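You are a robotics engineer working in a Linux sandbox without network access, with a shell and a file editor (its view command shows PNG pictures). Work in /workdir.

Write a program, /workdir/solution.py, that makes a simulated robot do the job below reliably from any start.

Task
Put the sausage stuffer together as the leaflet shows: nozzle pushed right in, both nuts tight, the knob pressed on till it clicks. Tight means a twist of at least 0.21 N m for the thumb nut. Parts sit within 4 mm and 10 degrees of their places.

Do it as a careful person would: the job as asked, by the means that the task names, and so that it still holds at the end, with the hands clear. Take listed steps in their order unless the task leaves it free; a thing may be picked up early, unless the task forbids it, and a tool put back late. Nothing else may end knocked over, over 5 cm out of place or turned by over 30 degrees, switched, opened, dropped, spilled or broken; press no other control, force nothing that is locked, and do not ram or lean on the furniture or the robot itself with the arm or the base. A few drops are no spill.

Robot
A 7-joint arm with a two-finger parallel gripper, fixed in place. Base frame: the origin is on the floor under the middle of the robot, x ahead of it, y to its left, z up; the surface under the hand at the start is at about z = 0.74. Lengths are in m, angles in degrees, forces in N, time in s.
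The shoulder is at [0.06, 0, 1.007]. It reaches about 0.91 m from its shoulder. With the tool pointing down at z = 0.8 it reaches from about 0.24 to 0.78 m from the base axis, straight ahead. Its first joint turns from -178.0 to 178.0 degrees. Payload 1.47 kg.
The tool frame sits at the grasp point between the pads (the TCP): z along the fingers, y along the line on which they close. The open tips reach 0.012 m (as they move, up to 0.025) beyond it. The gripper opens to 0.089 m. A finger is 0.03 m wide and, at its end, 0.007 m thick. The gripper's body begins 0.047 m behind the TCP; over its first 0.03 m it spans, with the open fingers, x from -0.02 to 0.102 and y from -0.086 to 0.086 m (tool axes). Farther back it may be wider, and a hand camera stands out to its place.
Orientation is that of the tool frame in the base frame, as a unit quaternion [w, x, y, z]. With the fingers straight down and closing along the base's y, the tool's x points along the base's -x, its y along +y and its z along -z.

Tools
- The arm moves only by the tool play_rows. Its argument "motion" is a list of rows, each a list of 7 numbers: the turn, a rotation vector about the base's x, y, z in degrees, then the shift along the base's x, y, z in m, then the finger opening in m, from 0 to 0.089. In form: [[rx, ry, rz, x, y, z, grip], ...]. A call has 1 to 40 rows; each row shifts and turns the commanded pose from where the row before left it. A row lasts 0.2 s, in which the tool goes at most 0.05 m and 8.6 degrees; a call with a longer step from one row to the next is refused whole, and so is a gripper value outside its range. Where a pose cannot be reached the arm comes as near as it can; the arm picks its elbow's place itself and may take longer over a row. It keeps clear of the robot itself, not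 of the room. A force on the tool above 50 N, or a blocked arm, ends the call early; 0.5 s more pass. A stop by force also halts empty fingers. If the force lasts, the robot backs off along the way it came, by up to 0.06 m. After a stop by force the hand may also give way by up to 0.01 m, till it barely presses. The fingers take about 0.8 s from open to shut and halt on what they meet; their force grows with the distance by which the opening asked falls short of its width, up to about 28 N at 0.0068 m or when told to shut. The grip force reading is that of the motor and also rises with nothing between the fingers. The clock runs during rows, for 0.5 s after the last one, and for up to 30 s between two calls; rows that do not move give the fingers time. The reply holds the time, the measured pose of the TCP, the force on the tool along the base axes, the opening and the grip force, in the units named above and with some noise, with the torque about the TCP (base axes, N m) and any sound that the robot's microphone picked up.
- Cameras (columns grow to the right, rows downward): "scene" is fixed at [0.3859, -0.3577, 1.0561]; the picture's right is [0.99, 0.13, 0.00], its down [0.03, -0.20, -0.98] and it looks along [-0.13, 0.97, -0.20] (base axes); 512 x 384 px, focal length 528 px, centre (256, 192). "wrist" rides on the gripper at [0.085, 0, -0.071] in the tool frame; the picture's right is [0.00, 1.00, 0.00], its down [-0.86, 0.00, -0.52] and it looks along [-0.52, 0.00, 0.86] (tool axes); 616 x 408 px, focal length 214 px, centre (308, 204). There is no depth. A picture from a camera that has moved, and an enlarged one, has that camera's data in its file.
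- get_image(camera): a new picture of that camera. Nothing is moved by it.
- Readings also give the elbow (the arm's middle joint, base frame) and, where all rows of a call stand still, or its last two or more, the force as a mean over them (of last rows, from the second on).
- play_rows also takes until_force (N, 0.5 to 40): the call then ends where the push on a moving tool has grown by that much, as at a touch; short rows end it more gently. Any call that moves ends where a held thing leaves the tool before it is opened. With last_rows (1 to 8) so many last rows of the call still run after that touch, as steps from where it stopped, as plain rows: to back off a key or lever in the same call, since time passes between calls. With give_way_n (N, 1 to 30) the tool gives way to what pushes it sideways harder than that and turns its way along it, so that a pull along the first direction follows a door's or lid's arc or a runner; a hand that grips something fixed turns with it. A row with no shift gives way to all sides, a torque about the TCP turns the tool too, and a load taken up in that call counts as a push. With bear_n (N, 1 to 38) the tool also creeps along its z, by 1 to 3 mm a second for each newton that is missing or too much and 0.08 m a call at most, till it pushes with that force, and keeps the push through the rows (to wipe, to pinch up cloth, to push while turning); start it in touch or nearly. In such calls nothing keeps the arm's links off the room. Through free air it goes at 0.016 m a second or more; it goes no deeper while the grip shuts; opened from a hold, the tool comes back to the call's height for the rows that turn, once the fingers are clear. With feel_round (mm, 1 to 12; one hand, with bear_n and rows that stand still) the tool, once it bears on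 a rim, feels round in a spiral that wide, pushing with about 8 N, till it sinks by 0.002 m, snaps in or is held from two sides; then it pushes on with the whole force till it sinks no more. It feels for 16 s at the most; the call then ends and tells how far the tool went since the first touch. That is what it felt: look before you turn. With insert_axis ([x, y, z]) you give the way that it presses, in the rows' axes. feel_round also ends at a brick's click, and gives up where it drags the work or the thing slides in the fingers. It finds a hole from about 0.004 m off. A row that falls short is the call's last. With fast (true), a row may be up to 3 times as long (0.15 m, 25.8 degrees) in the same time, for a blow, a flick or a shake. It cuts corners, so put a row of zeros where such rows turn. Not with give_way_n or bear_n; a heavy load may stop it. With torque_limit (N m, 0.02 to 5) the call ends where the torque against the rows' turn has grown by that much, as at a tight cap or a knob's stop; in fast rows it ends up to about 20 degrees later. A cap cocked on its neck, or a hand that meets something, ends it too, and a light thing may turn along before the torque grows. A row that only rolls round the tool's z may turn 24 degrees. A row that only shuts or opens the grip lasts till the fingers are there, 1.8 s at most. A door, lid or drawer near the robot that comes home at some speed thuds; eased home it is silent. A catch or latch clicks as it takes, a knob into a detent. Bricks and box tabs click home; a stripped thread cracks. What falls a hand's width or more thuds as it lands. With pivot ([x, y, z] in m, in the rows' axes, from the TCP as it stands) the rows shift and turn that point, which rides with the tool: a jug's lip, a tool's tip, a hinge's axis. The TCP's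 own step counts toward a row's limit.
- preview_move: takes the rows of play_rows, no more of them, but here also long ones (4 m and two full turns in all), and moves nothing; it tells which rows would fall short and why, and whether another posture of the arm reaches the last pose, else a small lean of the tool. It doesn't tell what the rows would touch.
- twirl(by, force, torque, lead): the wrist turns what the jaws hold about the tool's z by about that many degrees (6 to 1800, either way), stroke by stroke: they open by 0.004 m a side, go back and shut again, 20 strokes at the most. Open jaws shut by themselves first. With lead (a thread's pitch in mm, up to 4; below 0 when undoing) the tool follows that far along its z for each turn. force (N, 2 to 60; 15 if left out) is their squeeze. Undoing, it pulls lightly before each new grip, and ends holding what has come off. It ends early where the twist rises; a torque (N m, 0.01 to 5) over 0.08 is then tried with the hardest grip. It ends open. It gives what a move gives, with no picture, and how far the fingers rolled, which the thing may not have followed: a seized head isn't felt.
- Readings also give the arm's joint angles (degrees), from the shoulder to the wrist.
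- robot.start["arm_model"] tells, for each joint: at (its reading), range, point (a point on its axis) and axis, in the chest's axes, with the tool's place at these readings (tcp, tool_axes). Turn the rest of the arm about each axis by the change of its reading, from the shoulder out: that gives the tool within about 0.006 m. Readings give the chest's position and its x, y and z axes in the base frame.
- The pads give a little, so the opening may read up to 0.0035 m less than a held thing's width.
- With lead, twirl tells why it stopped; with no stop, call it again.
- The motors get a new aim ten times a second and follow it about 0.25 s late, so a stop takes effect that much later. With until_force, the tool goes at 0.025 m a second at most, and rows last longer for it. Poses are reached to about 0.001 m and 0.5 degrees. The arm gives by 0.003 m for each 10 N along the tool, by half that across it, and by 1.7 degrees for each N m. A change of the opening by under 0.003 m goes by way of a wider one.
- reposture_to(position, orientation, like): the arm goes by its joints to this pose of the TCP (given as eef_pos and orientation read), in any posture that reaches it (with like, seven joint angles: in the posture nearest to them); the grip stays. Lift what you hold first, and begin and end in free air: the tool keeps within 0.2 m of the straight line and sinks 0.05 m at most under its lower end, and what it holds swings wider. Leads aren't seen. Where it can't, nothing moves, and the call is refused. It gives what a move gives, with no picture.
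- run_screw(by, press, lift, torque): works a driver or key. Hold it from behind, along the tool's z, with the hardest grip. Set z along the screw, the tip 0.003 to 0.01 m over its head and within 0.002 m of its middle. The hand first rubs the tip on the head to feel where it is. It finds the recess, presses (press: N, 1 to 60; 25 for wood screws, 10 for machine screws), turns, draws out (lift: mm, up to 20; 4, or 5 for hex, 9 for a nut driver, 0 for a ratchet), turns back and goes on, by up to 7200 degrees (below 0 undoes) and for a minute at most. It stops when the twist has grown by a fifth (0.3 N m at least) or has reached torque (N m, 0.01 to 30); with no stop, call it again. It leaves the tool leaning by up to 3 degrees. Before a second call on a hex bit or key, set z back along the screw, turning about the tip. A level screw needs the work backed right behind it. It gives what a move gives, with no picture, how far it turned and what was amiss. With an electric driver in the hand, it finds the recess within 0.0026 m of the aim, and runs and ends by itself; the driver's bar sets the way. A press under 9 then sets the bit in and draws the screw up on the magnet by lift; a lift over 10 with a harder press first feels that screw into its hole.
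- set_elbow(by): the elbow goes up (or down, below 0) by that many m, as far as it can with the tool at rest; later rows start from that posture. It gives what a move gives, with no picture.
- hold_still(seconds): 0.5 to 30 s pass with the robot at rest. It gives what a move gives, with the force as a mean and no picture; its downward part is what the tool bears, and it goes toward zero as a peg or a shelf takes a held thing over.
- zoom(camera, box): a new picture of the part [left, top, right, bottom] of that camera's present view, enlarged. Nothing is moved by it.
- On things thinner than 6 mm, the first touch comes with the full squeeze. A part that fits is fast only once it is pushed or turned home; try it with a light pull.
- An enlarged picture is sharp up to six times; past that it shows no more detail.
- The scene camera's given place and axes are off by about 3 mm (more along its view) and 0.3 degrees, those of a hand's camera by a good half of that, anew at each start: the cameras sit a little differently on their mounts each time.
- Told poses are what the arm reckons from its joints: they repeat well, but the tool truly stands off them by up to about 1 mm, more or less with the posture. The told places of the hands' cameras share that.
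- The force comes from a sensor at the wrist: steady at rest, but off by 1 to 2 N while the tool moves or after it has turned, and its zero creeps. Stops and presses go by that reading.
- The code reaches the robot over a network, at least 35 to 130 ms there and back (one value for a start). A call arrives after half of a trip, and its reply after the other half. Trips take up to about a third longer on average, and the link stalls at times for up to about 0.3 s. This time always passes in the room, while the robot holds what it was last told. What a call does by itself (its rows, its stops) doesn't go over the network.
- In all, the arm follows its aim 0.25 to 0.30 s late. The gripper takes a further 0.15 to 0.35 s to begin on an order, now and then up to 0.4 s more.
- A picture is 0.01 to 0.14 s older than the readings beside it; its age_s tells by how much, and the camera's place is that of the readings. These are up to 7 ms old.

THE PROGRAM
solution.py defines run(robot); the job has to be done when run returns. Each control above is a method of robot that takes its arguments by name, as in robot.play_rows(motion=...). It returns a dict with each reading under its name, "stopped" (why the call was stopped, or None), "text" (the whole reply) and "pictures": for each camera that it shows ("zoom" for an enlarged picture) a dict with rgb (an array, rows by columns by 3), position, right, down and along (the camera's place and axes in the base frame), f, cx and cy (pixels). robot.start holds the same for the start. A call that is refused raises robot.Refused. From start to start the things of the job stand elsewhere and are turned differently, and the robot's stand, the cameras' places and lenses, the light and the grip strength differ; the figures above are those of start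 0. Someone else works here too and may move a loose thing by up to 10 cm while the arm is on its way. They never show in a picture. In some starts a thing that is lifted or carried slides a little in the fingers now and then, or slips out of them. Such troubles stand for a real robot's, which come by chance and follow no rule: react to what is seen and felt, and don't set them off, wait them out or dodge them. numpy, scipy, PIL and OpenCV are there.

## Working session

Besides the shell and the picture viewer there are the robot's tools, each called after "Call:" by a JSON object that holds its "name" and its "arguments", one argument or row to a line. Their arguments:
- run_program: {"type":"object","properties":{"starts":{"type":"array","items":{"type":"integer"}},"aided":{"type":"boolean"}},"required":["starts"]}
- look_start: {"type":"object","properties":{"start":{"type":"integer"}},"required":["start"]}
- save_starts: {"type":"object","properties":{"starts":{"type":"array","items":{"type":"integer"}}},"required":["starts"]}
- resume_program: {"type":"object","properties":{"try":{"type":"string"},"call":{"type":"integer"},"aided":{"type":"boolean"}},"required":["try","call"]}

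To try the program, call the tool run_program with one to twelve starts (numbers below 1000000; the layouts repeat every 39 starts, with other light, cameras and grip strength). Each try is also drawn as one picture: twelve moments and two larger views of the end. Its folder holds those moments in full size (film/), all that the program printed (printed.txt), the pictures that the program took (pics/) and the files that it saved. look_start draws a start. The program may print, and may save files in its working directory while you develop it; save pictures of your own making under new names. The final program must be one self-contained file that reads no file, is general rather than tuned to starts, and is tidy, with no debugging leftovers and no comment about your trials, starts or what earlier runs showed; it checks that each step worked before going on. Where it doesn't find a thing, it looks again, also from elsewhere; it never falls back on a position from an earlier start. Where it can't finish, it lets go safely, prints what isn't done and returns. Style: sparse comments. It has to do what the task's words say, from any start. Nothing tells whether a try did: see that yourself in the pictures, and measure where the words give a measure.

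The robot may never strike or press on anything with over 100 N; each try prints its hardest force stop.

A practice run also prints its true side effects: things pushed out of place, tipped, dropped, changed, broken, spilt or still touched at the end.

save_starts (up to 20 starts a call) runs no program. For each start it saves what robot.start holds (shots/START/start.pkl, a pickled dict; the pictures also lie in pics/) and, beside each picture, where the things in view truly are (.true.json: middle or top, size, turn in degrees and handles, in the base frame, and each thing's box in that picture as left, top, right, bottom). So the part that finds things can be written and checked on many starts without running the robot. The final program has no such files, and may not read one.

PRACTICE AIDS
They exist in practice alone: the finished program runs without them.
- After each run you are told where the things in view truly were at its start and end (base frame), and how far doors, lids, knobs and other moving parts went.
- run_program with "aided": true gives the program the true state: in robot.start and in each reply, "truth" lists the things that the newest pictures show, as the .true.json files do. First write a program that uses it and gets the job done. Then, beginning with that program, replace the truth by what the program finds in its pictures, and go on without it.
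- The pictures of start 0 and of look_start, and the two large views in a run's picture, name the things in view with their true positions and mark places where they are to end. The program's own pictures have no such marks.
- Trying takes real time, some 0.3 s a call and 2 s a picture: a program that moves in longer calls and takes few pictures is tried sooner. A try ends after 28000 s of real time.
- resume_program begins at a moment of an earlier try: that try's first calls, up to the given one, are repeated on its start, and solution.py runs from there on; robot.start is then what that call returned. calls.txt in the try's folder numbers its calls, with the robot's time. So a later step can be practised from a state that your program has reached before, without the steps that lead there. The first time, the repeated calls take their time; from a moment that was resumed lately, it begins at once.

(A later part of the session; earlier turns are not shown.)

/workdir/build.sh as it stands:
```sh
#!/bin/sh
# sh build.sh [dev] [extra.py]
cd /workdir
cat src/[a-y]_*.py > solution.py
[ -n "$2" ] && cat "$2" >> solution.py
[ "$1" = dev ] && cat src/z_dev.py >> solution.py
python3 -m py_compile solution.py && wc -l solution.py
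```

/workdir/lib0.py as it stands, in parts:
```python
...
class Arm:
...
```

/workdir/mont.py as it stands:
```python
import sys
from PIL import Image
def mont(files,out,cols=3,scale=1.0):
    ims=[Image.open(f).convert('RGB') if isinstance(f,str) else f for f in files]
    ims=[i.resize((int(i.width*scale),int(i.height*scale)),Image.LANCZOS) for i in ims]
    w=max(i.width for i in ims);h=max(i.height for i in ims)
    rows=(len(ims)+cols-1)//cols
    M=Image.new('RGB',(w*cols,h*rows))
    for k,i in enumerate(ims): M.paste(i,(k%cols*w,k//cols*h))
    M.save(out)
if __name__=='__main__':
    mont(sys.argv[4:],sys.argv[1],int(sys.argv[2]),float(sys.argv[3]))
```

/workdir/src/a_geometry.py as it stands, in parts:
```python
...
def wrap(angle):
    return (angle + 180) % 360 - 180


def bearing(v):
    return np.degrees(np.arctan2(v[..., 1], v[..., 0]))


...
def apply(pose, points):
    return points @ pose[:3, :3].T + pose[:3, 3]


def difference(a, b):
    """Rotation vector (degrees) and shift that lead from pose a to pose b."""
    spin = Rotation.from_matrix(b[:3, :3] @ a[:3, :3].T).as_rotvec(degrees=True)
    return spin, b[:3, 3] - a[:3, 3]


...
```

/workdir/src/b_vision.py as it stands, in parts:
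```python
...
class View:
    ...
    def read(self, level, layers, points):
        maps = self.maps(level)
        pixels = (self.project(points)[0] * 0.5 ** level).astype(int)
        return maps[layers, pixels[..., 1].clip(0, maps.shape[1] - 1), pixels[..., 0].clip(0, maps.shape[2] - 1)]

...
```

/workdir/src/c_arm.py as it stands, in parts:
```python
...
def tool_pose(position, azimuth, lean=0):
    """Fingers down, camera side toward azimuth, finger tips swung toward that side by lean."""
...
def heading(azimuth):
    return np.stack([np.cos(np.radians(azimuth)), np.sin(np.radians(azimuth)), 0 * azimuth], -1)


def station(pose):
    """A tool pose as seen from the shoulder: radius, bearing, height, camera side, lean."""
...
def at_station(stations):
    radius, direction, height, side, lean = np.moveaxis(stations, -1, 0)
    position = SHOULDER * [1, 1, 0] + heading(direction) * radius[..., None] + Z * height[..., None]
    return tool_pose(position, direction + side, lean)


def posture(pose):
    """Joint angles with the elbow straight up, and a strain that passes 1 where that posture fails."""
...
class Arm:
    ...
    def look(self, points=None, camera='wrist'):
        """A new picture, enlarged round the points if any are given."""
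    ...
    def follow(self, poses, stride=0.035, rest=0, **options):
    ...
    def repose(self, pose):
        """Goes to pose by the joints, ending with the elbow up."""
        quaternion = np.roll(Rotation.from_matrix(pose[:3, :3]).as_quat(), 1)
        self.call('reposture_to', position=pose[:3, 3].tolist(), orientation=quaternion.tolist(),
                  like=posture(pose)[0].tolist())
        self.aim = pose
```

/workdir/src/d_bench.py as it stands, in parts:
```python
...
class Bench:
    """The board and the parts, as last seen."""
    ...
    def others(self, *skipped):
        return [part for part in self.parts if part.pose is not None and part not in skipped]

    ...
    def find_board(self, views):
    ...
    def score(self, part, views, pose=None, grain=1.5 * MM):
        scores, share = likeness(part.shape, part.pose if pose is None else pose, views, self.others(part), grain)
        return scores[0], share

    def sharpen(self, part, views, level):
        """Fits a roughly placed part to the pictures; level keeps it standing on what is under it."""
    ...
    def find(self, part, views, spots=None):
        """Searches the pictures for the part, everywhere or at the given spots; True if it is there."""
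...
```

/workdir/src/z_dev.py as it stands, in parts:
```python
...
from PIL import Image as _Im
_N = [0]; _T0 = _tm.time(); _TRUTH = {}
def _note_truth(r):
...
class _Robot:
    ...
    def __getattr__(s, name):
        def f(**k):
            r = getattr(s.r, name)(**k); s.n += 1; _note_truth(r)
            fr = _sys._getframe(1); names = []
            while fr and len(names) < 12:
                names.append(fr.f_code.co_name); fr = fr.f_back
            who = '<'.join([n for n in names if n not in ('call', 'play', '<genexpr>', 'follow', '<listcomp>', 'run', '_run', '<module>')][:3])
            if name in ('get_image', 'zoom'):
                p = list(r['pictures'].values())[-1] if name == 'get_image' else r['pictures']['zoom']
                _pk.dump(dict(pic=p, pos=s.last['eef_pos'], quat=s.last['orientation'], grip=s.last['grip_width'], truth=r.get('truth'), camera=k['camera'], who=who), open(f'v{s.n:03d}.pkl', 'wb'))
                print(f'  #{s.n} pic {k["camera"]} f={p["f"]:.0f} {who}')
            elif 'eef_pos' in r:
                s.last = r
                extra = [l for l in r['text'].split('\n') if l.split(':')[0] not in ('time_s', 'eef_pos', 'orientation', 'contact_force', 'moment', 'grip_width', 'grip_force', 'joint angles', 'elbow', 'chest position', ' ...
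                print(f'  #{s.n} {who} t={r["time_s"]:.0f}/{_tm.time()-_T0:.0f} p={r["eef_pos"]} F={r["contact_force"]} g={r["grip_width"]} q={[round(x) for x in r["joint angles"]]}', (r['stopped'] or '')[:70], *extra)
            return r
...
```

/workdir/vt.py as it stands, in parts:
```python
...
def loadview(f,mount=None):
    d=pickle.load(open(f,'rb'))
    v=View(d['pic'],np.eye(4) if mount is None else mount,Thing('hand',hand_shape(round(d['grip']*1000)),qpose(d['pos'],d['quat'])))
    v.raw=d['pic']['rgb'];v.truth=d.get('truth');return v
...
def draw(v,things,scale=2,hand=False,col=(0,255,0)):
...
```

```bash
cd /workdir && cat > e5.py <<'EOF'

def lookout(bench, x, height=1.05):
    spot = apply(bench.board.pose, np.array([x, 0.0, 0])); spot[2] = height
    back = bearing(bench.board.pose[:3, 1])
    for lean, pull in ((0, 0), (8, 0.03), (15, 0.05), (15, 0.09), (20, 0.14)):
        pose = tool_pose(spot - heading(back) * pull, back, lean)
        if posture(pose)[1] < 0.6: break
    return pose
def swing(arm, goal):
    a, b = station(arm.aim), station(goal)
    n = int(max(np.linalg.norm(difference(arm.aim, goal)[1]) / 0.04, abs(a[3] + a[1] - b[3] - b[1]) / 8)) + 2
    arm.follow(at_station(np.linspace(a, b, n))[1:], 0.048, rest=1)
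def run(robot):
    arm = Arm(robot); bench = Bench()
    bench.find_board(list(arm.first_views.values()))
    arm.repose(lookout(bench, 0))
    top = arm.look()
    bench.find_board([top]); print('frame', bench.find(bench.frame, [top]), bench.frame.centre)
    views = []
    for x in (-0.23, 0.23):
        swing(arm, lookout(bench, x))
        views.append(arm.look(apply(bench.board.pose, np.array([[np.sign(x) * a, b, 0] for a in (-0.03, 0.45) for b in (-0.2, 0.16)]))))
    st = station(tool_pose(bench.frame.centre, 0)); st[0] = min(st[0], 0.59); st[2] = 0.99
    for side in (-110, 0, 110):
        st[3] = side
        swing(arm, at_station(st))
        arm.look(bench.frame.points)
    arm.look()
    arm.look(camera='scene')
EOF
sh build.sh dev e5.py
```

```text
831 solution.py
```

Call:
{"name": "run_program", "arguments": {
  "starts": [0,1,3,11,17,18,19,22],
  "aided": true
}}

```text
start 0: the program ran to its end; ended at 23 s after 14 calls; force stops 0; side effects: none; picture: runs/016_start0/film.png
truly, at the start (base frame, m): stuffer barrel middle [0.275, 0.678, 0.809], turned -20.0 degrees; stuffer nozzle middle [0.125, 0.704, 0.771], turned -45.0 degrees; stuffer piston middle [0.237, 0.469, 0.837], turned 75.0 degrees; stuffer crossbar middle [0.481, 0.413, 0.76], turned 149.0 degrees; stop ring middle [0.271, 0.383, 0.763], turned 6.0 degrees; thumb nut middle [0.345, 0.41, 0.763], turned 86.0 degrees; thumb nut middle [0.326, 0.283, 0.754], turned -45.0 degrees; palm knob middle [0.431, 0.236, 0.771], turned 105.0 degrees; stuffer frame middle [0.346, 0.544, 0.83], turned -45.0 degrees
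truly, at the end (base frame, m): stuffer barrel middle [0.275, 0.678, 0.809], turned -20.0 degrees; stuffer nozzle middle [0.125, 0.704, 0.771], turned -45.0 degrees; stuffer piston middle [0.237, 0.469, 0.837], turned 75.0 degrees; stuffer crossbar middle [0.481, 0.413, 0.76], turned 149.0 degrees; stop ring middle [0.271, 0.383, 0.763], turned 6.0 degrees; thumb nut middle [0.345, 0.41, 0.763], turned 86.0 degrees; thumb nut middle [0.326, 0.283, 0.754], turned -45.0 degrees; palm knob middle [0.431, 0.236, 0.771], turned 105.0 degrees; stuffer frame middle [0.346, 0.544, 0.83], turned -45.0 degrees; long blue board middle [0.325, 0.523, 0.756], turned -45.0 degrees; sausage stuffer leaflet middle [0.529, 0.71, 0.873], turned -43.0 degrees
  #1 repose<_run_code<_run_module_as_main t=4/4 p=[0.3217, 0.5226, 1.0502] F=[0.6, 1.2, 0.4] g=0.0889 q=[62, 22, 1, 74, 0, 83, 18] 
  #2 pic wrist f=214 look<_run_code<_run_module_as_main
frame True [0.34630603 0.54412957 0.830125  ]
  #3 swing<_run_code<_run_module_as_main t=8/11 p=[0.098, 0.6179, 1.05] F=[0.6, 1.6, 0.4] g=0.0889 q=[82, 32, 8, 60, -4, 89, 44] 
  #4 pic wrist f=340 look<_run_code<_run_module_as_main
  #5 swing<_run_code<_run_module_as_main t=12/15 p=[0.4237, 0.2915, 1.05] F=[0.4, 1.5, 0.7] g=0.0889 q=[45, -3, -6, 106, 0, 76, -6] 
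  #6 pic wrist f=340 look<_run_code<_run_module_as_main
  #7 swing<_run_code<_run_module_as_main t=15/18 p=[0.3346, 0.5222, 0.9894] F=[0.2, 1.3, 0.5] g=0.0889 q=[67, 24, -6, 82, 2, 75, 109] 
  #8 pic wrist f=433 look<_run_code<_run_module_as_main
  #9 swing<_run_code<_run_module_as_main t=19/21 p=[0.3349, 0.5219, 0.9898] F=[0.5, 0.9, 0.3] g=0.0889 q=[54, 23, 11, 83, -4, 74, 3] 
  #10 pic wrist f=583 look<_run_code<_run_module_as_main
  #11 swing<_run_code<_run_module_as_main t=22/25 p=[0.3347, 0.522, 0.9899] F=[0.1, 0.3, 0.2] g=0.0889 q=[43, 25, 25, 83, -11, 75, -104] 
  #12 pic wrist f=434 look<_run_code<_run_module_as_main
  #13 pic wrist f=214 look<_run_code<_run_module_as_main
  #14 pic scene f=528 look<_run_code<_run_module_as_main

start 1: the program ran to its end; ended at 24 s after 14 calls; force stops 0; side effects: none; picture: runs/016_start1/film.png
truly, at the start (base frame, m): stuffer barrel middle [0.31, 0.241, 0.809], turned 145.0 degrees; stuffer nozzle middle [0.436, 0.36, 0.771], turned -90.0 degrees; stuffer piston middle [0.372, 0.113, 0.837], turned 61.0 degrees; stuffer crossbar middle [0.535, -0.161, 0.76], turned 132.0 degrees; stop ring middle [0.28, 0.089, 0.749], turned 159.0 degrees; thumb nut middle [0.416, -0.033, 0.763], turned -112.0 degrees; thumb nut middle [0.377, -0.092, 0.763], turned 38.0 degrees; palm knob middle [0.316, -0.261, 0.771], turned 83.0 degrees; stuffer frame middle [0.48, 0.09, 0.83], turned -90.0 degrees; long blue board middle [0.45, 0.09, 0.756], turned -90.0 degrees; sausage stuffer leaflet middle [0.727, 0.074, 0.873], turned -89.0 degrees
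truly, at the end (base frame, m): stuffer barrel middle [0.31, 0.241, 0.809], turned 145.0 degrees; stuffer nozzle middle [0.436, 0.36, 0.771], turned -90.0 degrees; stuffer piston middle [0.372, 0.113, 0.837], turned 61.0 degrees; stuffer crossbar middle [0.535, -0.161, 0.76], turned 132.0 degrees; stop ring middle [0.28, 0.089, 0.749], turned 159.0 degrees; thumb nut middle [0.416, -0.033, 0.763], turned -112.0 degrees; thumb nut middle [0.377, -0.092, 0.763], turned 38.0 degrees; palm knob middle [0.316, -0.261, 0.771], turned 83.0 degrees; stuffer frame middle [0.48, 0.09, 0.83], turned -90.0 degrees; long blue board middle [0.45, 0.09, 0.756], turned -90.0 degrees; sausage stuffer leaflet middle [0.727, 0.074, 0.873], turned -89.0 degrees
  #1 repose<_run_code<_run_module_as_main t=4/4 p=[0.4478, 0.0907, 1.0503] F=[-0.9, -0.1, 1.0] g=0.0888 q=[14, -16, 0, 119, 0, 76, 13] 
  #2 pic wrist f=214 look<_run_code<_run_module_as_main
frame True [0.47728589 0.09200245 0.830125  ]
  #3 swing<_run_code<_run_module_as_main t=8/10 p=[0.4468, 0.3216, 1.0501] F=[-0.6, -0.1, 1.3] g=0.0888 q=[25, 5, 15, 98, -1, 78, 41] 
  #4 pic wrist f=339 look<_run_code<_run_module_as_main
  #5 swing<_run_code<_run_module_as_main t=12/14 p=[0.4472, -0.1382, 1.0501] F=[-0.3, -0.1, 1.4] g=0.0888 q=[-3, -14, -15, 117, -4, 76, -17] 
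  #6 pic wrist f=340 look<_run_code<_run_module_as_main
  #7 swing<_run_code<_run_module_as_main t=16/18 p=[0.4769, 0.0919, 0.99] F=[-0.4, -0.2, 1.0] g=0.0888 q=[1, -9, 11, 123, 2, 66, 108] 
  #8 pic wrist f=422 look<_run_code<_run_module_as_main
  #9 swing<_run_code<_run_module_as_main t=19/22 p=[0.4772, 0.0923, 0.9901] F=[-0.1, -0.1, 1.0] g=0.0888 q=[8, -9, 4, 122, 1, 66, 0] 
  #10 pic wrist f=629 look<_run_code<_run_module_as_main
  #11 swing<_run_code<_run_module_as_main t=23/26 p=[0.4773, 0.0923, 0.9901] F=[-0.3, -0.4, 0.7] g=0.0888 q=[15, -9, -3, 123, 0, 66, -110] 
  #12 pic wrist f=423 look<_run_code<_run_module_as_main
  #13 pic wrist f=214 look<_run_code<_run_module_as_main
  #14 pic scene f=496 look<_run_code<_run_module_as_main

start 3: the program ran to its end; ended at 21 s after 14 calls; force stops 0; side effects: none; picture: runs/016_start3/film.png
truly, at the start (base frame, m): stuffer barrel middle [0.258, 0.671, 0.809], turned 76.0 degrees; stuffer nozzle middle [0.16, 0.739, 0.771], turned -45.0 degrees; stuffer piston middle [0.595, 0.26, 0.837], turned -133.0 degrees; stuffer crossbar middle [0.584, 0.447, 0.76], turned -154.0 degrees; stop ring middle [0.398, 0.367, 0.763], turned -92.0 degrees; thumb nut middle [0.404, 0.287, 0.754], turned 119.0 degrees; thumb nut middle [0.508, 0.359, 0.763], turned 122.0 degrees; palm knob middle [0.488, 0.231, 0.771], turned -66.0 degrees; long blue board middle [0.361, 0.559, 0.756], turned -45.0 degrees; stuffer frame middle [0.382, 0.58, 0.83], turned -45.0 degrees
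truly, at the end (base frame, m): stuffer barrel middle [0.258, 0.671, 0.809], turned 76.0 degrees; stuffer nozzle middle [0.16, 0.739, 0.771], turned -45.0 degrees; stuffer piston middle [0.595, 0.26, 0.837], turned -133.0 degrees; stuffer crossbar middle [0.584, 0.447, 0.76], turned -154.0 degrees; stop ring middle [0.398, 0.367, 0.763], turned -92.0 degrees; thumb nut middle [0.404, 0.287, 0.754], turned 119.0 degrees; thumb nut middle [0.508, 0.359, 0.763], turned 122.0 degrees; palm knob middle [0.488, 0.231, 0.771], turned -66.0 degrees; stuffer frame middle [0.382, 0.58, 0.83], turned -45.0 degrees; long blue board middle [0.361, 0.559, 0.756], turned -45.0 degrees; sausage stuffer leaflet middle [0.551, 0.749, 0.873], turned -45.0 degrees
  #1 repose<_run_code<_run_module_as_main t=4/3 p=[0.34, 0.5346, 1.0498] F=[1.8, 2.5, 4.4] g=0.0888 q=[64, 19, 0, 81, -2, 73, 18] 
  #2 pic wrist f=214 look<_run_code<_run_module_as_main
frame True [0.38278592 0.57553838 0.830125  ]
  #3 swing<_run_code<_run_module_as_main t=6/7 p=[0.1655, 0.6786, 1.0502] F=[2.0, 2.7, 4.4] g=0.0888 q=[83, 37, 3, 56, -12, 76, 42] 
  #4 pic wrist f=387 look<_run_code<_run_module_as_main
  #5 swing<_run_code<_run_module_as_main t=10/12 p=[0.5261, 0.3878, 1.0508] F=[1.9, 2.4, 5.4] g=0.0888 q=[40, 28, -1, 65, 0, 87, -5] 
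  #6 pic wrist f=340 look<_run_code<_run_module_as_main
  #7 swing<_run_code<_run_module_as_main t=13/16 p=[0.3487, 0.5143, 0.9902] F=[1.9, 2.0, 5.1] g=0.0888 q=[69, 23, -10, 83, 4, 74, 107] 
  #8 pic wrist f=441 look<_run_code<_run_module_as_main
  #9 swing<_run_code<_run_module_as_main t=17/20 p=[0.3488, 0.5148, 0.9898] F=[1.7, 1.9, 4.6] g=0.0888 q=[58, 23, 3, 83, -1, 74, 1] 
  #10 pic wrist f=567 look<_run_code<_run_module_as_main
  #11 swing<_run_code<_run_module_as_main t=21/24 p=[0.3485, 0.5151, 0.9899] F=[0.1, 0.1, 0.4] g=0.0888 q=[45, 24, 20, 82, -9, 75, -105] 
  #12 pic wrist f=439 look<_run_code<_run_module_as_main
  #13 pic wrist f=214 look<_run_code<_run_module_as_main
  #14 pic scene f=528 look<_run_code<_run_module_as_main

start 11: the program ran to its end; ended at 22 s after 14 calls; force stops 0; side effects: none; picture: runs/016_start11/film.png
truly, at the start (base frame, m): stuffer barrel middle [0.295, 0.167, 0.809], turned -85.0 degrees; stuffer nozzle middle [0.386, 0.36, 0.771], turned -90.0 degrees; stuffer piston middle [0.454, -0.067, 0.837], turned -170.0 degrees; stuffer crossbar middle [0.453, -0.225, 0.76], turned 150.0 degrees; stop ring middle [0.253, 0.028, 0.763], turned 90.0 degrees; thumb nut middle [0.3, -0.092, 0.763], turned 107.0 degrees; thumb nut middle [0.32, -0.161, 0.763], turned 6.0 degrees; palm knob middle [0.298, -0.252, 0.771], turned 30.0 degrees; stuffer frame middle [0.43, 0.09, 0.83], turned -90.0 degrees; long blue board middle [0.4, 0.09, 0.756], turned -90.0 degrees
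truly, at the end (base frame, m): stuffer barrel middle [0.295, 0.167, 0.809], turned -85.0 degrees; stuffer nozzle middle [0.386, 0.36, 0.771], turned -90.0 degrees; stuffer piston middle [0.454, -0.067, 0.837], turned -170.0 degrees; stuffer crossbar middle [0.453, -0.225, 0.76], turned 150.0 degrees; stop ring middle [0.253, 0.028, 0.763], turned 90.0 degrees; thumb nut middle [0.3, -0.092, 0.763], turned 107.0 degrees; thumb nut middle [0.32, -0.161, 0.763], turned 6.0 degrees; palm knob middle [0.298, -0.252, 0.771], turned 30.0 degrees; stuffer frame middle [0.43, 0.09, 0.83], turned -90.0 degrees; long blue board middle [0.4, 0.09, 0.756], turned -90.0 degrees; sausage stuffer leaflet middle [0.68, 0.078, 0.873], turned -91.0 degrees
  #1 repose<_run_code<_run_module_as_main t=4/3 p=[0.3984, 0.1362, 1.0499] F=[3.4, -0.7, 0.3] g=0.0888 q=[20, -22, 2, 125, 1, 77, 21] 
  #2 pic wrist f=214 look<_run_code<_run_module_as_main
frame True [0.43066143 0.09038219 0.830125  ]
  #3 swing<_run_code<_run_module_as_main t=8/10 p=[0.4006, 0.3193, 1.0499] F=[3.2, -0.6, 0.2] g=0.0888 q=[27, -3, 16, 106, 1, 76, 43] 
  #4 pic wrist f=337 look<_run_code<_run_module_as_main
  #5 swing<_run_code<_run_module_as_main t=11/13 p=[0.3992, -0.1406, 1.0499] F=[3.0, -0.6, 0.3] g=0.0888 q=[4, -24, -22, 125, -9, 78, -14] 
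  #6 pic wrist f=338 look<_run_code<_run_module_as_main
  #7 swing<_run_code<_run_module_as_main t=14/16 p=[0.4301, 0.0903, 0.9896] F=[2.1, -0.4, 0.3] g=0.0888 q=[0, -18, 12, 131, 4, 67, 106] 
  #8 pic wrist f=423 look<_run_code<_run_module_as_main
  #9 swing<_run_code<_run_module_as_main t=18/20 p=[0.4305, 0.0903, 0.99] F=[3.1, -0.8, 0.5] g=0.0888 q=[14, -18, -1, 131, 0, 66, 0] 
  #10 pic wrist f=621 look<_run_code<_run_module_as_main
  #11 swing<_run_code<_run_module_as_main t=22/23 p=[0.4304, 0.0903, 0.9899] F=[1.6, -0.4, 0.2] g=0.0888 q=[31, -19, -16, 131, -6, 67, -105] 
  #12 pic wrist f=421 look<_run_code<_run_module_as_main
  #13 pic wrist f=214 look<_run_code<_run_module_as_main
  #14 pic scene f=528 look<_run_code<_run_module_as_main

start 17: the program ran to its end; ended at 22 s after 14 calls; force stops 0; side effects: none; picture: runs/016_start17/film.png
truly, at the start (base frame, m): stuffer barrel middle [0.474, 0.235, 0.809], turned -65.0 degrees; stuffer nozzle middle [0.386, 0.36, 0.771], turned -90.0 degrees; stuffer piston middle [0.348, 0.252, 0.837], turned 119.0 degrees; stuffer crossbar middle [0.367, -0.242, 0.76], turned 108.0 degrees; stop ring middle [0.239, 0.228, 0.751], turned -87.0 degrees; thumb nut middle [0.294, 0.033, 0.763], turned -50.0 degrees; thumb nut middle [0.239, -0.142, 0.754], turned 68.0 degrees; palm knob middle [0.251, -0.231, 0.771], turned -76.0 degrees; stuffer frame middle [0.43, 0.09, 0.83], turned -90.0 degrees; sausage stuffer leaflet middle [0.68, 0.088, 0.873], turned -90.0 degrees; long blue board middle [0.4, 0.09, 0.756], turned -90.0 degrees
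truly, at the end (base frame, m): stuffer barrel middle [0.474, 0.235, 0.809], turned -65.0 degrees; stuffer nozzle middle [0.386, 0.36, 0.771], turned -90.0 degrees; stuffer piston middle [0.348, 0.252, 0.837], turned 119.0 degrees; stuffer crossbar middle [0.367, -0.242, 0.76], turned 108.0 degrees; stop ring middle [0.239, 0.228, 0.751], turned -87.0 degrees; thumb nut middle [0.294, 0.033, 0.763], turned -50.0 degrees; thumb nut middle [0.239, -0.142, 0.754], turned 68.0 degrees; palm knob middle [0.251, -0.231, 0.771], turned -76.0 degrees; stuffer frame middle [0.43, 0.09, 0.83], turned -90.0 degrees; long blue board middle [0.4, 0.09, 0.756], turned -90.0 degrees; sausage stuffer leaflet middle [0.68, 0.088, 0.873], turned -90.0 degrees
  #1 repose<_run_code<_run_module_as_main t=4/3 p=[0.3979, 0.0929, 1.0502] F=[1.4, -1.7, 0.4] g=0.0888 q=[15, -25, 0, 127, 0, 78, 15] 
  #2 pic wrist f=214 look<_run_code<_run_module_as_main
frame True [0.42643844 0.0912392  0.830125  ]
  #3 swing<_run_code<_run_module_as_main t=8/11 p=[0.3952, 0.319, 1.0496] F=[1.3, -1.9, 0.7] g=0.0888 q=[24, -3, 19, 107, 1, 76, 42] 
  #4 pic wrist f=339 look<_run_code<_run_module_as_main
  #5 swing<_run_code<_run_module_as_main t=11/14 p=[0.3964, -0.1407, 1.0495] F=[1.7, -1.4, 0.4] g=0.0888 q=[-2, -24, -17, 125, -7, 77, -16] 
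  #6 pic wrist f=338 look<_run_code<_run_module_as_main
  #7 swing<_run_code<_run_module_as_main t=15/18 p=[0.4259, 0.0914, 0.9902] F=[0.8, -1.4, 0.1] g=0.0888 q=[-5, -19, 17, 132, 6, 67, 104] 
  #8 pic wrist f=424 look<_run_code<_run_module_as_main
  #9 swing<_run_code<_run_module_as_main t=18/22 p=[0.4264, 0.091, 0.9903] F=[1.6, -1.5, 0.5] g=0.0888 q=[10, -19, 4, 132, 1, 67, -1] 
  #10 pic wrist f=614 look<_run_code<_run_module_as_main
  #11 swing<_run_code<_run_module_as_main t=22/25 p=[0.4262, 0.0912, 0.9899] F=[0.7, -0.9, 0.2] g=0.0888 q=[25, -19, -10, 132, -4, 67, -107] 
  #12 pic wrist f=425 look<_run_code<_run_module_as_main
  #13 pic wrist f=214 look<_run_code<_run_module_as_main
  #14 pic scene f=489 look<_run_code<_run_module_as_main

start 18: the program ran to its end; ended at 21 s after 14 calls; force stops 0; side effects: none; picture: runs/016_start18/film.png
truly, at the start (base frame, m): stuffer barrel middle [0.34, 0.17, 0.809], turned -154.0 degrees; stuffer nozzle middle [0.436, 0.46, 0.771], turned -90.0 degrees; stuffer piston middle [0.571, 0.042, 0.837], turned -90.0 degrees; stuffer crossbar middle [0.506, -0.081, 0.76], turned 66.0 degrees; stop ring middle [0.496, 0.074, 0.763], turned -8.0 degrees; thumb nut middle [0.358, 0.045, 0.763], turned 149.0 degrees; thumb nut middle [0.285, -0.014, 0.754], turned 102.0 degrees; palm knob middle [0.312, -0.086, 0.771], turned 57.0 degrees
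truly, at the end (base frame, m): stuffer barrel middle [0.34, 0.17, 0.809], turned -154.0 degrees; stuffer nozzle middle [0.436, 0.46, 0.771], turned -90.0 degrees; stuffer piston middle [0.571, 0.042, 0.837], turned -90.0 degrees; stuffer crossbar middle [0.506, -0.081, 0.76], turned 66.0 degrees; stop ring middle [0.496, 0.074, 0.763], turned -8.0 degrees; thumb nut middle [0.358, 0.045, 0.763], turned 149.0 degrees; thumb nut middle [0.285, -0.014, 0.754], turned 102.0 degrees; palm knob middle [0.312, -0.086, 0.771], turned 57.0 degrees; stuffer frame middle [0.48, 0.19, 0.83], turned -90.0 degrees; long blue board middle [0.45, 0.19, 0.756], turned -90.0 degrees; sausage stuffer leaflet middle [0.728, 0.191, 0.873], turned -90.0 degrees
  #1 repose<_run_code<_run_module_as_main t=4/3 p=[0.4486, 0.188, 1.0502] F=[-0.6, 0.3, -0.1] g=0.0888 q=[24, -9, 1, 113, 0, 76, 26] 
  #2 pic wrist f=214 look<_run_code<_run_module_as_main
frame True [0.48352359 0.18934298 0.830125  ]
  #3 swing<_run_code<_run_module_as_main t=6/8 p=[0.4541, 0.4201, 1.05] F=[-0.7, -0.2, 0.3] g=0.0888 q=[38, 21, 12, 77, -4, 83, 49] 
  #4 pic wrist f=339 look<_run_code<_run_module_as_main
  #5 swing<_run_code<_run_module_as_main t=10/12 p=[0.4535, -0.0396, 1.0502] F=[-0.8, 0.5, 0.6] g=0.0888 q=[11, -17, -14, 120, -4, 76, -2] 
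  #6 pic wrist f=340 look<_run_code<_run_module_as_main
  #7 swing<_run_code<_run_module_as_main t=13/15 p=[0.4831, 0.1892, 0.9891] F=[-0.3, 0.2, -0.2] g=0.0888 q=[16, -2, 8, 115, 0, 66, 110] 
  #8 pic wrist f=426 look<_run_code<_run_module_as_main
  #9 swing<_run_code<_run_module_as_main t=17/19 p=[0.4835, 0.1897, 0.9893] F=[-0.6, 0.2, 0.3] g=0.0888 q=[17, -2, 7, 116, 0, 66, 0] 
  #10 pic wrist f=533 look<_run_code<_run_module_as_main
  #11 swing<_run_code<_run_module_as_main t=20/23 p=[0.4837, 0.189, 0.9894] F=[-0.2, 0.0, 0.3] g=0.0888 q=[18, -2, 6, 115, 0, 66, -110] 
  #12 pic wrist f=444 look<_run_code<_run_module_as_main
  #13 pic wrist f=214 look<_run_code<_run_module_as_main
  #14 pic scene f=528 look<_run_code<_run_module_as_main

start 19: the program ran to its end; ended at 21 s after 14 calls; force stops 0; side effects: none; picture: runs/016_start19/film.png
truly, at the start (base frame, m): stuffer barrel middle [0.272, 0.213, 0.809], turned -168.0 degrees; stuffer nozzle middle [0.386, 0.41, 0.771], turned -90.0 degrees; stuffer piston middle [0.381, -0.24, 0.837], turned -136.0 degrees; stuffer crossbar middle [0.272, 0.068, 0.76], turned -95.0 degrees; stop ring middle [0.42, 0.311, 0.763], turned 28.0 degrees; thumb nut middle [0.337, 0.074, 0.763], turned -173.0 degrees; thumb nut middle [0.254, -0.083, 0.763], turned -145.0 degrees; palm knob middle [0.257, -0.163, 0.771], turned -88.0 degrees; stuffer frame middle [0.43, 0.14, 0.83], turned -90.0 degrees; long blue board middle [0.4, 0.14, 0.756], turned -90.0 degrees; sausage stuffer leaflet middle [0.672, 0.086, 0.873], turned -90.0 degrees
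truly, at the end (base frame, m): stuffer barrel middle [0.272, 0.213, 0.809], turned -168.0 degrees; stuffer nozzle middle [0.386, 0.41, 0.771], turned -90.0 degrees; stuffer piston middle [0.381, -0.24, 0.837], turned -136.0 degrees; stuffer crossbar middle [0.272, 0.068, 0.76], turned -95.0 degrees; stop ring middle [0.42, 0.311, 0.763], turned 28.0 degrees; thumb nut middle [0.337, 0.074, 0.763], turned -173.0 degrees; thumb nut middle [0.254, -0.083, 0.763], turned -145.0 degrees; palm knob middle [0.257, -0.163, 0.771], turned -88.0 degrees; stuffer frame middle [0.43, 0.14, 0.83], turned -90.0 degrees; long blue board middle [0.4, 0.14, 0.756], turned -90.0 degrees; sausage stuffer leaflet middle [0.672, 0.086, 0.873], turned -90.0 degrees
  #1 repose<_run_code<_run_module_as_main t=3/3 p=[0.4007, 0.1456, 1.0501] F=[0.5, -0.7, -0.5] g=0.0887 q=[22, -21, 1, 124, 0, 77, 23] 
  #2 pic wrist f=214 look<_run_code<_run_module_as_main
frame True [0.42766114 0.14028456 0.830125  ]
  #3 swing<_run_code<_run_module_as_main t=7/11 p=[0.4006, 0.3623, 1.0497] F=[0.6, 0.1, -0.7] g=0.0887 q=[31, 4, 16, 99, -1, 77, 48] 
  #4 pic wrist f=340 look<_run_code<_run_module_as_main
  #5 swing<_run_code<_run_module_as_main t=11/15 p=[0.4009, -0.0984, 1.0497] F=[0.3, -0.1, -0.5] g=0.0887 q=[6, -26, -18, 126, -8, 78, -9] 
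  #6 pic wrist f=338 look<_run_code<_run_module_as_main
  #7 swing<_run_code<_run_module_as_main t=14/18 p=[0.4273, 0.1403, 0.9895] F=[0.3, -0.1, -0.4] g=0.0887 q=[4, -16, 15, 129, 4, 67, 106] 
  #8 pic wrist f=431 look<_run_code<_run_module_as_main
  #9 swing<_run_code<_run_module_as_main t=18/22 p=[0.4276, 0.1405, 0.9899] F=[0.6, -0.3, -0.5] g=0.0887 q=[17, -15, 4, 129, 1, 66, -1] 
  #10 pic wrist f=558 look<_run_code<_run_module_as_main
  #11 swing<_run_code<_run_module_as_main t=21/25 p=[0.4277, 0.1406, 0.9898] F=[0.3, 0.2, -0.2] g=0.0887 q=[29, -16, -8, 129, -2, 66, -108] 
  #12 pic wrist f=436 look<_run_code<_run_module_as_main
  #13 pic wrist f=214 look<_run_code<_run_module_as_main
  #14 pic scene f=528 look<_run_code<_run_module_as_main

start 22: the program ran to its end; ended at 22 s after 14 calls; force stops 0; side effects: none; picture: runs/016_start22/film.png
truly, at the start (base frame, m): stuffer barrel middle [0.24, 0.643, 0.809], turned -20.0 degrees; stuffer nozzle middle [0.089, 0.669, 0.771], turned -45.0 degrees; stuffer piston middle [0.309, 0.272, 0.837], turned -153.0 degrees; stuffer crossbar middle [0.206, 0.424, 0.76], turned -22.0 degrees; stop ring middle [0.04, 0.541, 0.763], turned -155.0 degrees; thumb nut middle [0.4, 0.262, 0.763], turned -71.0 degrees; thumb nut middle [0.448, 0.202, 0.763], turned -63.0 degrees; palm knob middle [0.495, 0.157, 0.771], turned 134.0 degrees; long blue board middle [0.29, 0.488, 0.756], turned -45.0 degrees; stuffer frame middle [0.311, 0.509, 0.83], turned -45.0 degrees
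truly, at the end (base frame, m): stuffer barrel middle [0.24, 0.643, 0.809], turned -20.0 degrees; stuffer nozzle middle [0.089, 0.669, 0.771], turned -45.0 degrees; stuffer piston middle [0.309, 0.272, 0.837], turned -153.0 degrees; stuffer crossbar middle [0.206, 0.424, 0.76], turned -22.0 degrees; stop ring middle [0.04, 0.541, 0.763], turned -155.0 degrees; thumb nut middle [0.4, 0.262, 0.763], turned -71.0 degrees; thumb nut middle [0.448, 0.202, 0.763], turned -63.0 degrees; palm knob middle [0.495, 0.157, 0.771], turned 134.0 degrees; stuffer frame middle [0.311, 0.509, 0.83], turned -45.0 degrees; long blue board middle [0.29, 0.488, 0.756], turned -45.0 degrees; sausage stuffer leaflet middle [0.481, 0.679, 0.873], turned -45.0 degrees
  #1 repose<_run_code<_run_module_as_main t=4/3 p=[0.3116, 0.4628, 1.0497] F=[1.0, -0.5, -1.5] g=0.0888 q=[57, 10, 5, 92, -1, 79, 17] 
  #2 pic wrist f=214 look<_run_code<_run_module_as_main
frame True [0.3123888  0.51134796 0.830125  ]
  #3 swing<_run_code<_run_module_as_main t=8/10 p=[0.0732, 0.6005, 1.0501] F=[1.1, -0.7, -1.1] g=0.0888 q=[80, 27, 12, 68, -6, 86, 46] 
  #4 pic wrist f=339 look<_run_code<_run_module_as_main
  #5 swing<_run_code<_run_module_as_main t=11/14 p=[0.4054, 0.2828, 1.05] F=[1.3, -0.2, -1.3] g=0.0888 q=[44, -6, -5, 110, -1, 76, -6] 
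  #6 pic wrist f=338 look<_run_code<_run_module_as_main
  #7 swing<_run_code<_run_module_as_main t=14/17 p=[0.312, 0.5112, 0.9903] F=[0.6, -0.3, -1.6] g=0.0888 q=[64, 19, -1, 89, 0, 72, 110] 
  #8 pic wrist f=431 look<_run_code<_run_module_as_main
  #9 swing<_run_code<_run_module_as_main t=18/21 p=[0.3128, 0.5117, 0.9904] F=[1.2, -0.2, -1.2] g=0.0888 q=[52, 20, 14, 88, -5, 73, 3] 
  #10 pic wrist f=576 look<_run_code<_run_module_as_main
  #11 swing<_run_code<_run_module_as_main t=22/25 p=[0.3123, 0.511, 0.9896] F=[-0.3, 0.0, -0.1] g=0.0888 q=[42, 20, 26, 89, -9, 72, -104] 
  #12 pic wrist f=430 look<_run_code<_run_module_as_main
  #13 pic wrist f=214 look<_run_code<_run_module_as_main
  #14 pic scene f=508 look<_run_code<_run_module_as_main
```

```bash
cd /workdir; ls runs; cat runs/*_start3/printed.txt | cut -c1-220; for d in $(ls -d runs/* | tail -8); do tail -3 $d/printed.txt | cut -c1-150; stat -c %y $d/printed.txt; done
```

```text
002_start0
004_start4
005_start4
006_start13
007_start13
008_start13
009_start13
010_start13
011_start13
012_start13
013_start13
014_start13
015_start13
016_start0
016_start1
016_start11
016_start17
016_start18
016_start19
016_start22
016_start3
  #1 repose<_run_code<_run_module_as_main t=4/3 p=[0.34, 0.5346, 1.0498] F=[1.8, 2.5, 4.4] g=0.0888 q=[64, 19, 0, 81, -2, 73, 18] 
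  #2 pic wrist f=214 look<_run_code<_run_module_as_main
frame True [0.38278592 0.57553838 0.830125  ]
  #3 swing<_run_code<_run_module_as_main t=6/7 p=[0.1655, 0.6786, 1.0502] F=[2.0, 2.7, 4.4] g=0.0888 q=[83, 37, 3, 56, -12, 76, 42] 
  #4 pic wrist f=387 look<_run_code<_run_module_as_main
  #5 swing<_run_code<_run_module_as_main t=10/12 p=[0.5261, 0.3878, 1.0508] F=[1.9, 2.4, 5.4] g=0.0888 q=[40, 28, -1, 65, 0, 87, -5] 
  #6 pic wrist f=340 look<_run_code<_run_module_as_main
  #7 swing<_run_code<_run_module_as_main t=13/16 p=[0.3487, 0.5143, 0.9902] F=[1.9, 2.0, 5.1] g=0.0888 q=[69, 23, -10, 83, 4, 74, 107] 
  #8 pic wrist f=441 look<_run_code<_run_module_as_main
  #9 swing<_run_code<_run_module_as_main t=17/20 p=[0.3488, 0.5148, 0.9898] F=[1.7, 1.9, 4.6] g=0.0888 q=[58, 23, 3, 83, -1, 74, 1] 
  #10 pic wrist f=567 look<_run_code<_run_module_as_main
  #11 swing<_run_code<_run_module_as_main t=21/24 p=[0.3485, 0.5151, 0.9899] F=[0.1, 0.1, 0.4] g=0.0888 q=[45, 24, 20, 82, -9, 75, -105] 
  #12 pic wrist f=439 look<_run_code<_run_module_as_main
  #13 pic wrist f=214 look<_run_code<_run_module_as_main
  #14 pic scene f=528 look<_run_code<_run_module_as_main
  #12 pic wrist f=434 look<_run_code<_run_module_as_main
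  #13 pic wrist f=214 look<_run_code<_run_module_as_main
  #14 pic scene f=528 look<_run_code<_run_module_as_main
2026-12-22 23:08:33.710256537 +0000
  #12 pic wrist f=423 look<_run_code<_run_module_as_main
  #13 pic wrist f=214 look<_run_code<_run_module_as_main
  #14 pic scene f=496 look<_run_code<_run_module_as_main
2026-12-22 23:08:10.230616233 +0000
  #12 pic wrist f=421 look<_run_code<_run_module_as_main
  #13 pic wrist f=214 look<_run_code<_run_module_as_main
  #14 pic scene f=528 look<_run_code<_run_module_as_main
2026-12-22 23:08:32.420467294 +0000
  #12 pic wrist f=425 look<_run_code<_run_module_as_main
  #13 pic wrist f=214 look<_run_code<_run_module_as_main
  #14 pic scene f=489 look<_run_code<_run_module_as_main
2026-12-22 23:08:34.450162026 +0000
  #12 pic wrist f=444 look<_run_code<_run_module_as_main
  #13 pic wrist f=214 look<_run_code<_run_module_as_main
  #14 pic scene f=528 look<_run_code<_run_module_as_main
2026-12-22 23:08:07.350170303 +0000
  #12 pic wrist f=436 look<_run_code<_run_module_as_main
  #13 pic wrist f=214 look<_run_code<_run_module_as_main
  #14 pic scene f=528 look<_run_code<_run_module_as_main
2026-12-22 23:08:34.026144173 +0000
  #12 pic wrist f=430 look<_run_code<_run_module_as_main
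  #13 pic wrist f=214 look<_run_code<_run_module_as_main
  #14 pic scene f=508 look<_run_code<_run_module_as_main
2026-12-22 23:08:09.023527290 +0000
  #12 pic wrist f=439 look<_run_code<_run_module_as_main
  #13 pic wrist f=214 look<_run_code<_run_module_as_main
  #14 pic scene f=528 look<_run_code<_run_module_as_main
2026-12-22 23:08:08.831534272 +0000
```

```bash
cd /workdir
python3 - <<'EOF'
s=open('/workdir/src/z_dev.py').read()
s=s.replace("_N = [0];","_LOG = open('log.txt', 'w', buffering=1)\ndef log(*a): print(*a, file=_LOG)\n_N = [0];").replace("print(f'  #","log(f'  #").replace("'<module>')","'<module>', '_run_code', '_run_module_as_main')")
open('/workdir/src/z_dev.py','w').write(s)
EOF
cat > t.py <<'EOF'
from vt import *
ims=[]
for D in sorted(glob.glob('runs/016_*')):
    m=np.eye(4); V={i:loadview(f'{D}/v{i:03d}.pkl',m) for i in(2,4,6,8,10,12,13)}
    tr={(t['name'],tuple(t['centre'])):t for v in V.values() for t in v.truth}.values()
    b=Bench(); b.find_board([V[2]]); b.find(b.frame,[V[2]])
    cal=[V[8],V[10],V[12]]
    b.sharpen(b.frame,cal,True)
    fit(b.frame,cal,[],ON_BENCH,(4*MM,3*MM,1.5*MM,0.8*MM),calibrate=True)
    print(D,'mount',np.round(difference(np.eye(4),m)[0],2),np.round(m[:3,3]*1000,1))
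    views=[V[i] for i in(2,4,6,13)]
    b.find_board(views)
    out=[]
    for p in b.parts:
        t0=time.time()
        if p is not b.frame: b.find(p,views)
        if p.pose is None: out.append(p.name+' LOST'); continue
        t=min([t for t in tr if t['name'].split()[-1]==p.name.split()[-1]],key=lambda t:np.linalg.norm(t['centre']-p.centre))
        yaw=bearing(p.pose[:3,0])-t['yaw']
        out.append(f"{p.name[-6:]} {np.round((p.centre-t['centre'])*1000).astype(int)} s{b.score(p,views)[0]:.2f} tl{p.tilt:.0f}/{t['tilt']}"+(f" y{wrap(yaw):.1f}" if p.name in('frame','barrel','crossbar','nozzle') else '')+f' {time.time()-t0:.0f}s')
    print('   ',' | '.join(out))
    ims+=[draw(V[4],b.others(),1),draw(V[6],b.others(),1)]
mont(ims,'tmp/m.png',4,0.8)
EOF
python3 t.py
```

```text
runs/016_start0 mount [-0.13  0.03  0.02] [ 0.3  0.2 -3.5]
    frame [1 1 0] s0.71 tl0/0 y-0.0 0s | ossbar [0 1 2] s0.87 tl0/0 y0.1 1s | barrel LOST | piston [0 0 1] s0.79 tl0/0 0s | nozzle [0 1 3] s0.87 tl89/90 y0.3 1s | knob LOST | p ring [ 0 -1  0] s0.46 tl0/0 3s | st nut [-1  0  3] s0.60 tl9/0 4s | second nut LOST
runs/016_start1 mount [0.04 0.11 0.05] [ 0.6 -0.2 -3.4]
    frame [-1  2  0] s0.72 tl0/0 y0.1 0s | ossbar [-1  1  0] s0.83 tl0/0 y-0.1 1s | barrel [307  52  33] s0.33 tl83/0 y-38.1 1s | piston [-1  2  1] s0.79 tl0/0 0s | nozzle [0 1 4] s0.82 tl89/90 y0.2 1s | knob LOST | p ring [1 2 4] s0.65 tl20/0 3s | st nut [0 2 3] s0.73 tl9/0 3s | nd nut [-2  1  0] s0.53 tl0/0 2s
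runs/016_start11 mount [-0.13  0.17  0.11] [-0.5  1.9 -4.2]
    frame [1 0 0] s0.68 tl0/0 y-0.1 0s | ossbar [1 0 0] s0.57 tl0/0 y0.4 2s | barrel [272 138  39] s0.24 tl84/0 y-148.7 2s | piston [1 2 1] s0.75 tl0/0 0s | nozzle [ 1 -1  5] s0.84 tl90/90 y0.2 0s | knob LOST | p ring [1 1 5] s0.65 tl21/0 3s | st nut [ 0 -1  3] s0.53 tl54/0 3s | nd nut [0 0 3] s0.50 tl35/0 3s
runs/016_start17 mount [0.03 0.02 0.  ] [ 0.6  0.  -3.4]
    frame [-2  1  0] s0.71 tl0/0 y0.3 0s | ossbar [-2  0  0] s0.75 tl0/0 y0.1 1s | barrel [-1  2  0] s0.60 tl0/0 y0.0 2s | piston [-2  1  1] s0.71 tl0/0 0s | nozzle [-2  0  4] s0.83 tl89/90 y0.5 1s | knob LOST | p ring [-4 -1  2] s0.55 tl59/90 2s | st nut [-3  0  4] s0.77 tl33/0 1s | nd nut [-1  0  1] s0.50 tl62/56 2s
runs/016_start18 mount [-0.14  0.05  0.01] [0.8 3.1 0.4]
    frame [ 0 -1  0] s0.75 tl0/0 y-0.1 0s | ossbar [ 0 -2  0] s0.90 tl0/0 y0.2 1s | barrel [277 231  31] s0.32 tl85/0 y-96.2 1s | piston [ 0 -2  1] s0.79 tl0/0 0s | nozzle [ 0 -2  5] s0.85 tl89/90 y0.3 0s | knob [301 574   2] s0.33 tl62/0 1s | p ring [ 0 -2  0] s0.82 tl0/0 0s | st nut [-1 -2  0] s0.79 tl0/0 0s | nd nut [ 94 652  -7] s0.29 tl57/0 2s
runs/016_start19 mount [-0.   -0.05 -0.02] [-0.7  1.4 -5.4]
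    frame [0 1 0] s0.76 tl0/0 y0.1 0s | ossbar [-2  0  0] s0.71 tl0/0 y179.9 3s | barrel [284 133 -16] s0.21 tl81/0 y-8.0 2s | piston [-1  0  1] s0.68 tl0/0 2s | nozzle [-1  0  3] s0.81 tl90/90 y0.2 1s | knob LOST | p ring [-1  1  0] s0.80 tl0/0 0s | st nut [-1 -1  4] s0.80 tl32/0 2s | nd nut [-1 -1  5] s0.55 tl52/0 3s
runs/016_start22 mount [-0.23 -0.01 -0.  ] [-0.   3.4 -4.6]
    frame [0 1 0] s0.75 tl0/0 y0.1 0s | ossbar [0 1 0] s0.73 tl0/0 y179.5 1s | barrel [0 2 0] s0.62 tl0/0 y0.0 2s | piston [-358  305  -80] s0.51 tl99/0 1s | nozzle [0 1 3] s0.81 tl90/90 y-0.1 0s | knob LOST | p ring [0 0 0] s0.66 tl0/0 1s | st nut [0 1 2] s0.63 tl7/0 3s | nd nut [1 0 2] s0.58 tl9/0 3s
runs/016_start3 mount [ 0.04 -0.06 -0.02] [-1.   0.8 -4.8]
    frame [ 1 -2  0] s0.68 tl0/0 y-0.2 0s | crossbar LOST | barrel [-182  231  -14] s0.35 tl91/0 y59.2 3s | piston [ 1 -4  1] s0.75 tl0/0 0s | nozzle [ 1 -2  4] s0.75 tl90/90 y-0.1 0s | knob LOST | p ring [-1 -2  0] s0.55 tl0/0 2s | st nut [-1 -3  4] s0.54 tl21/0 3s | second nut LOST
```

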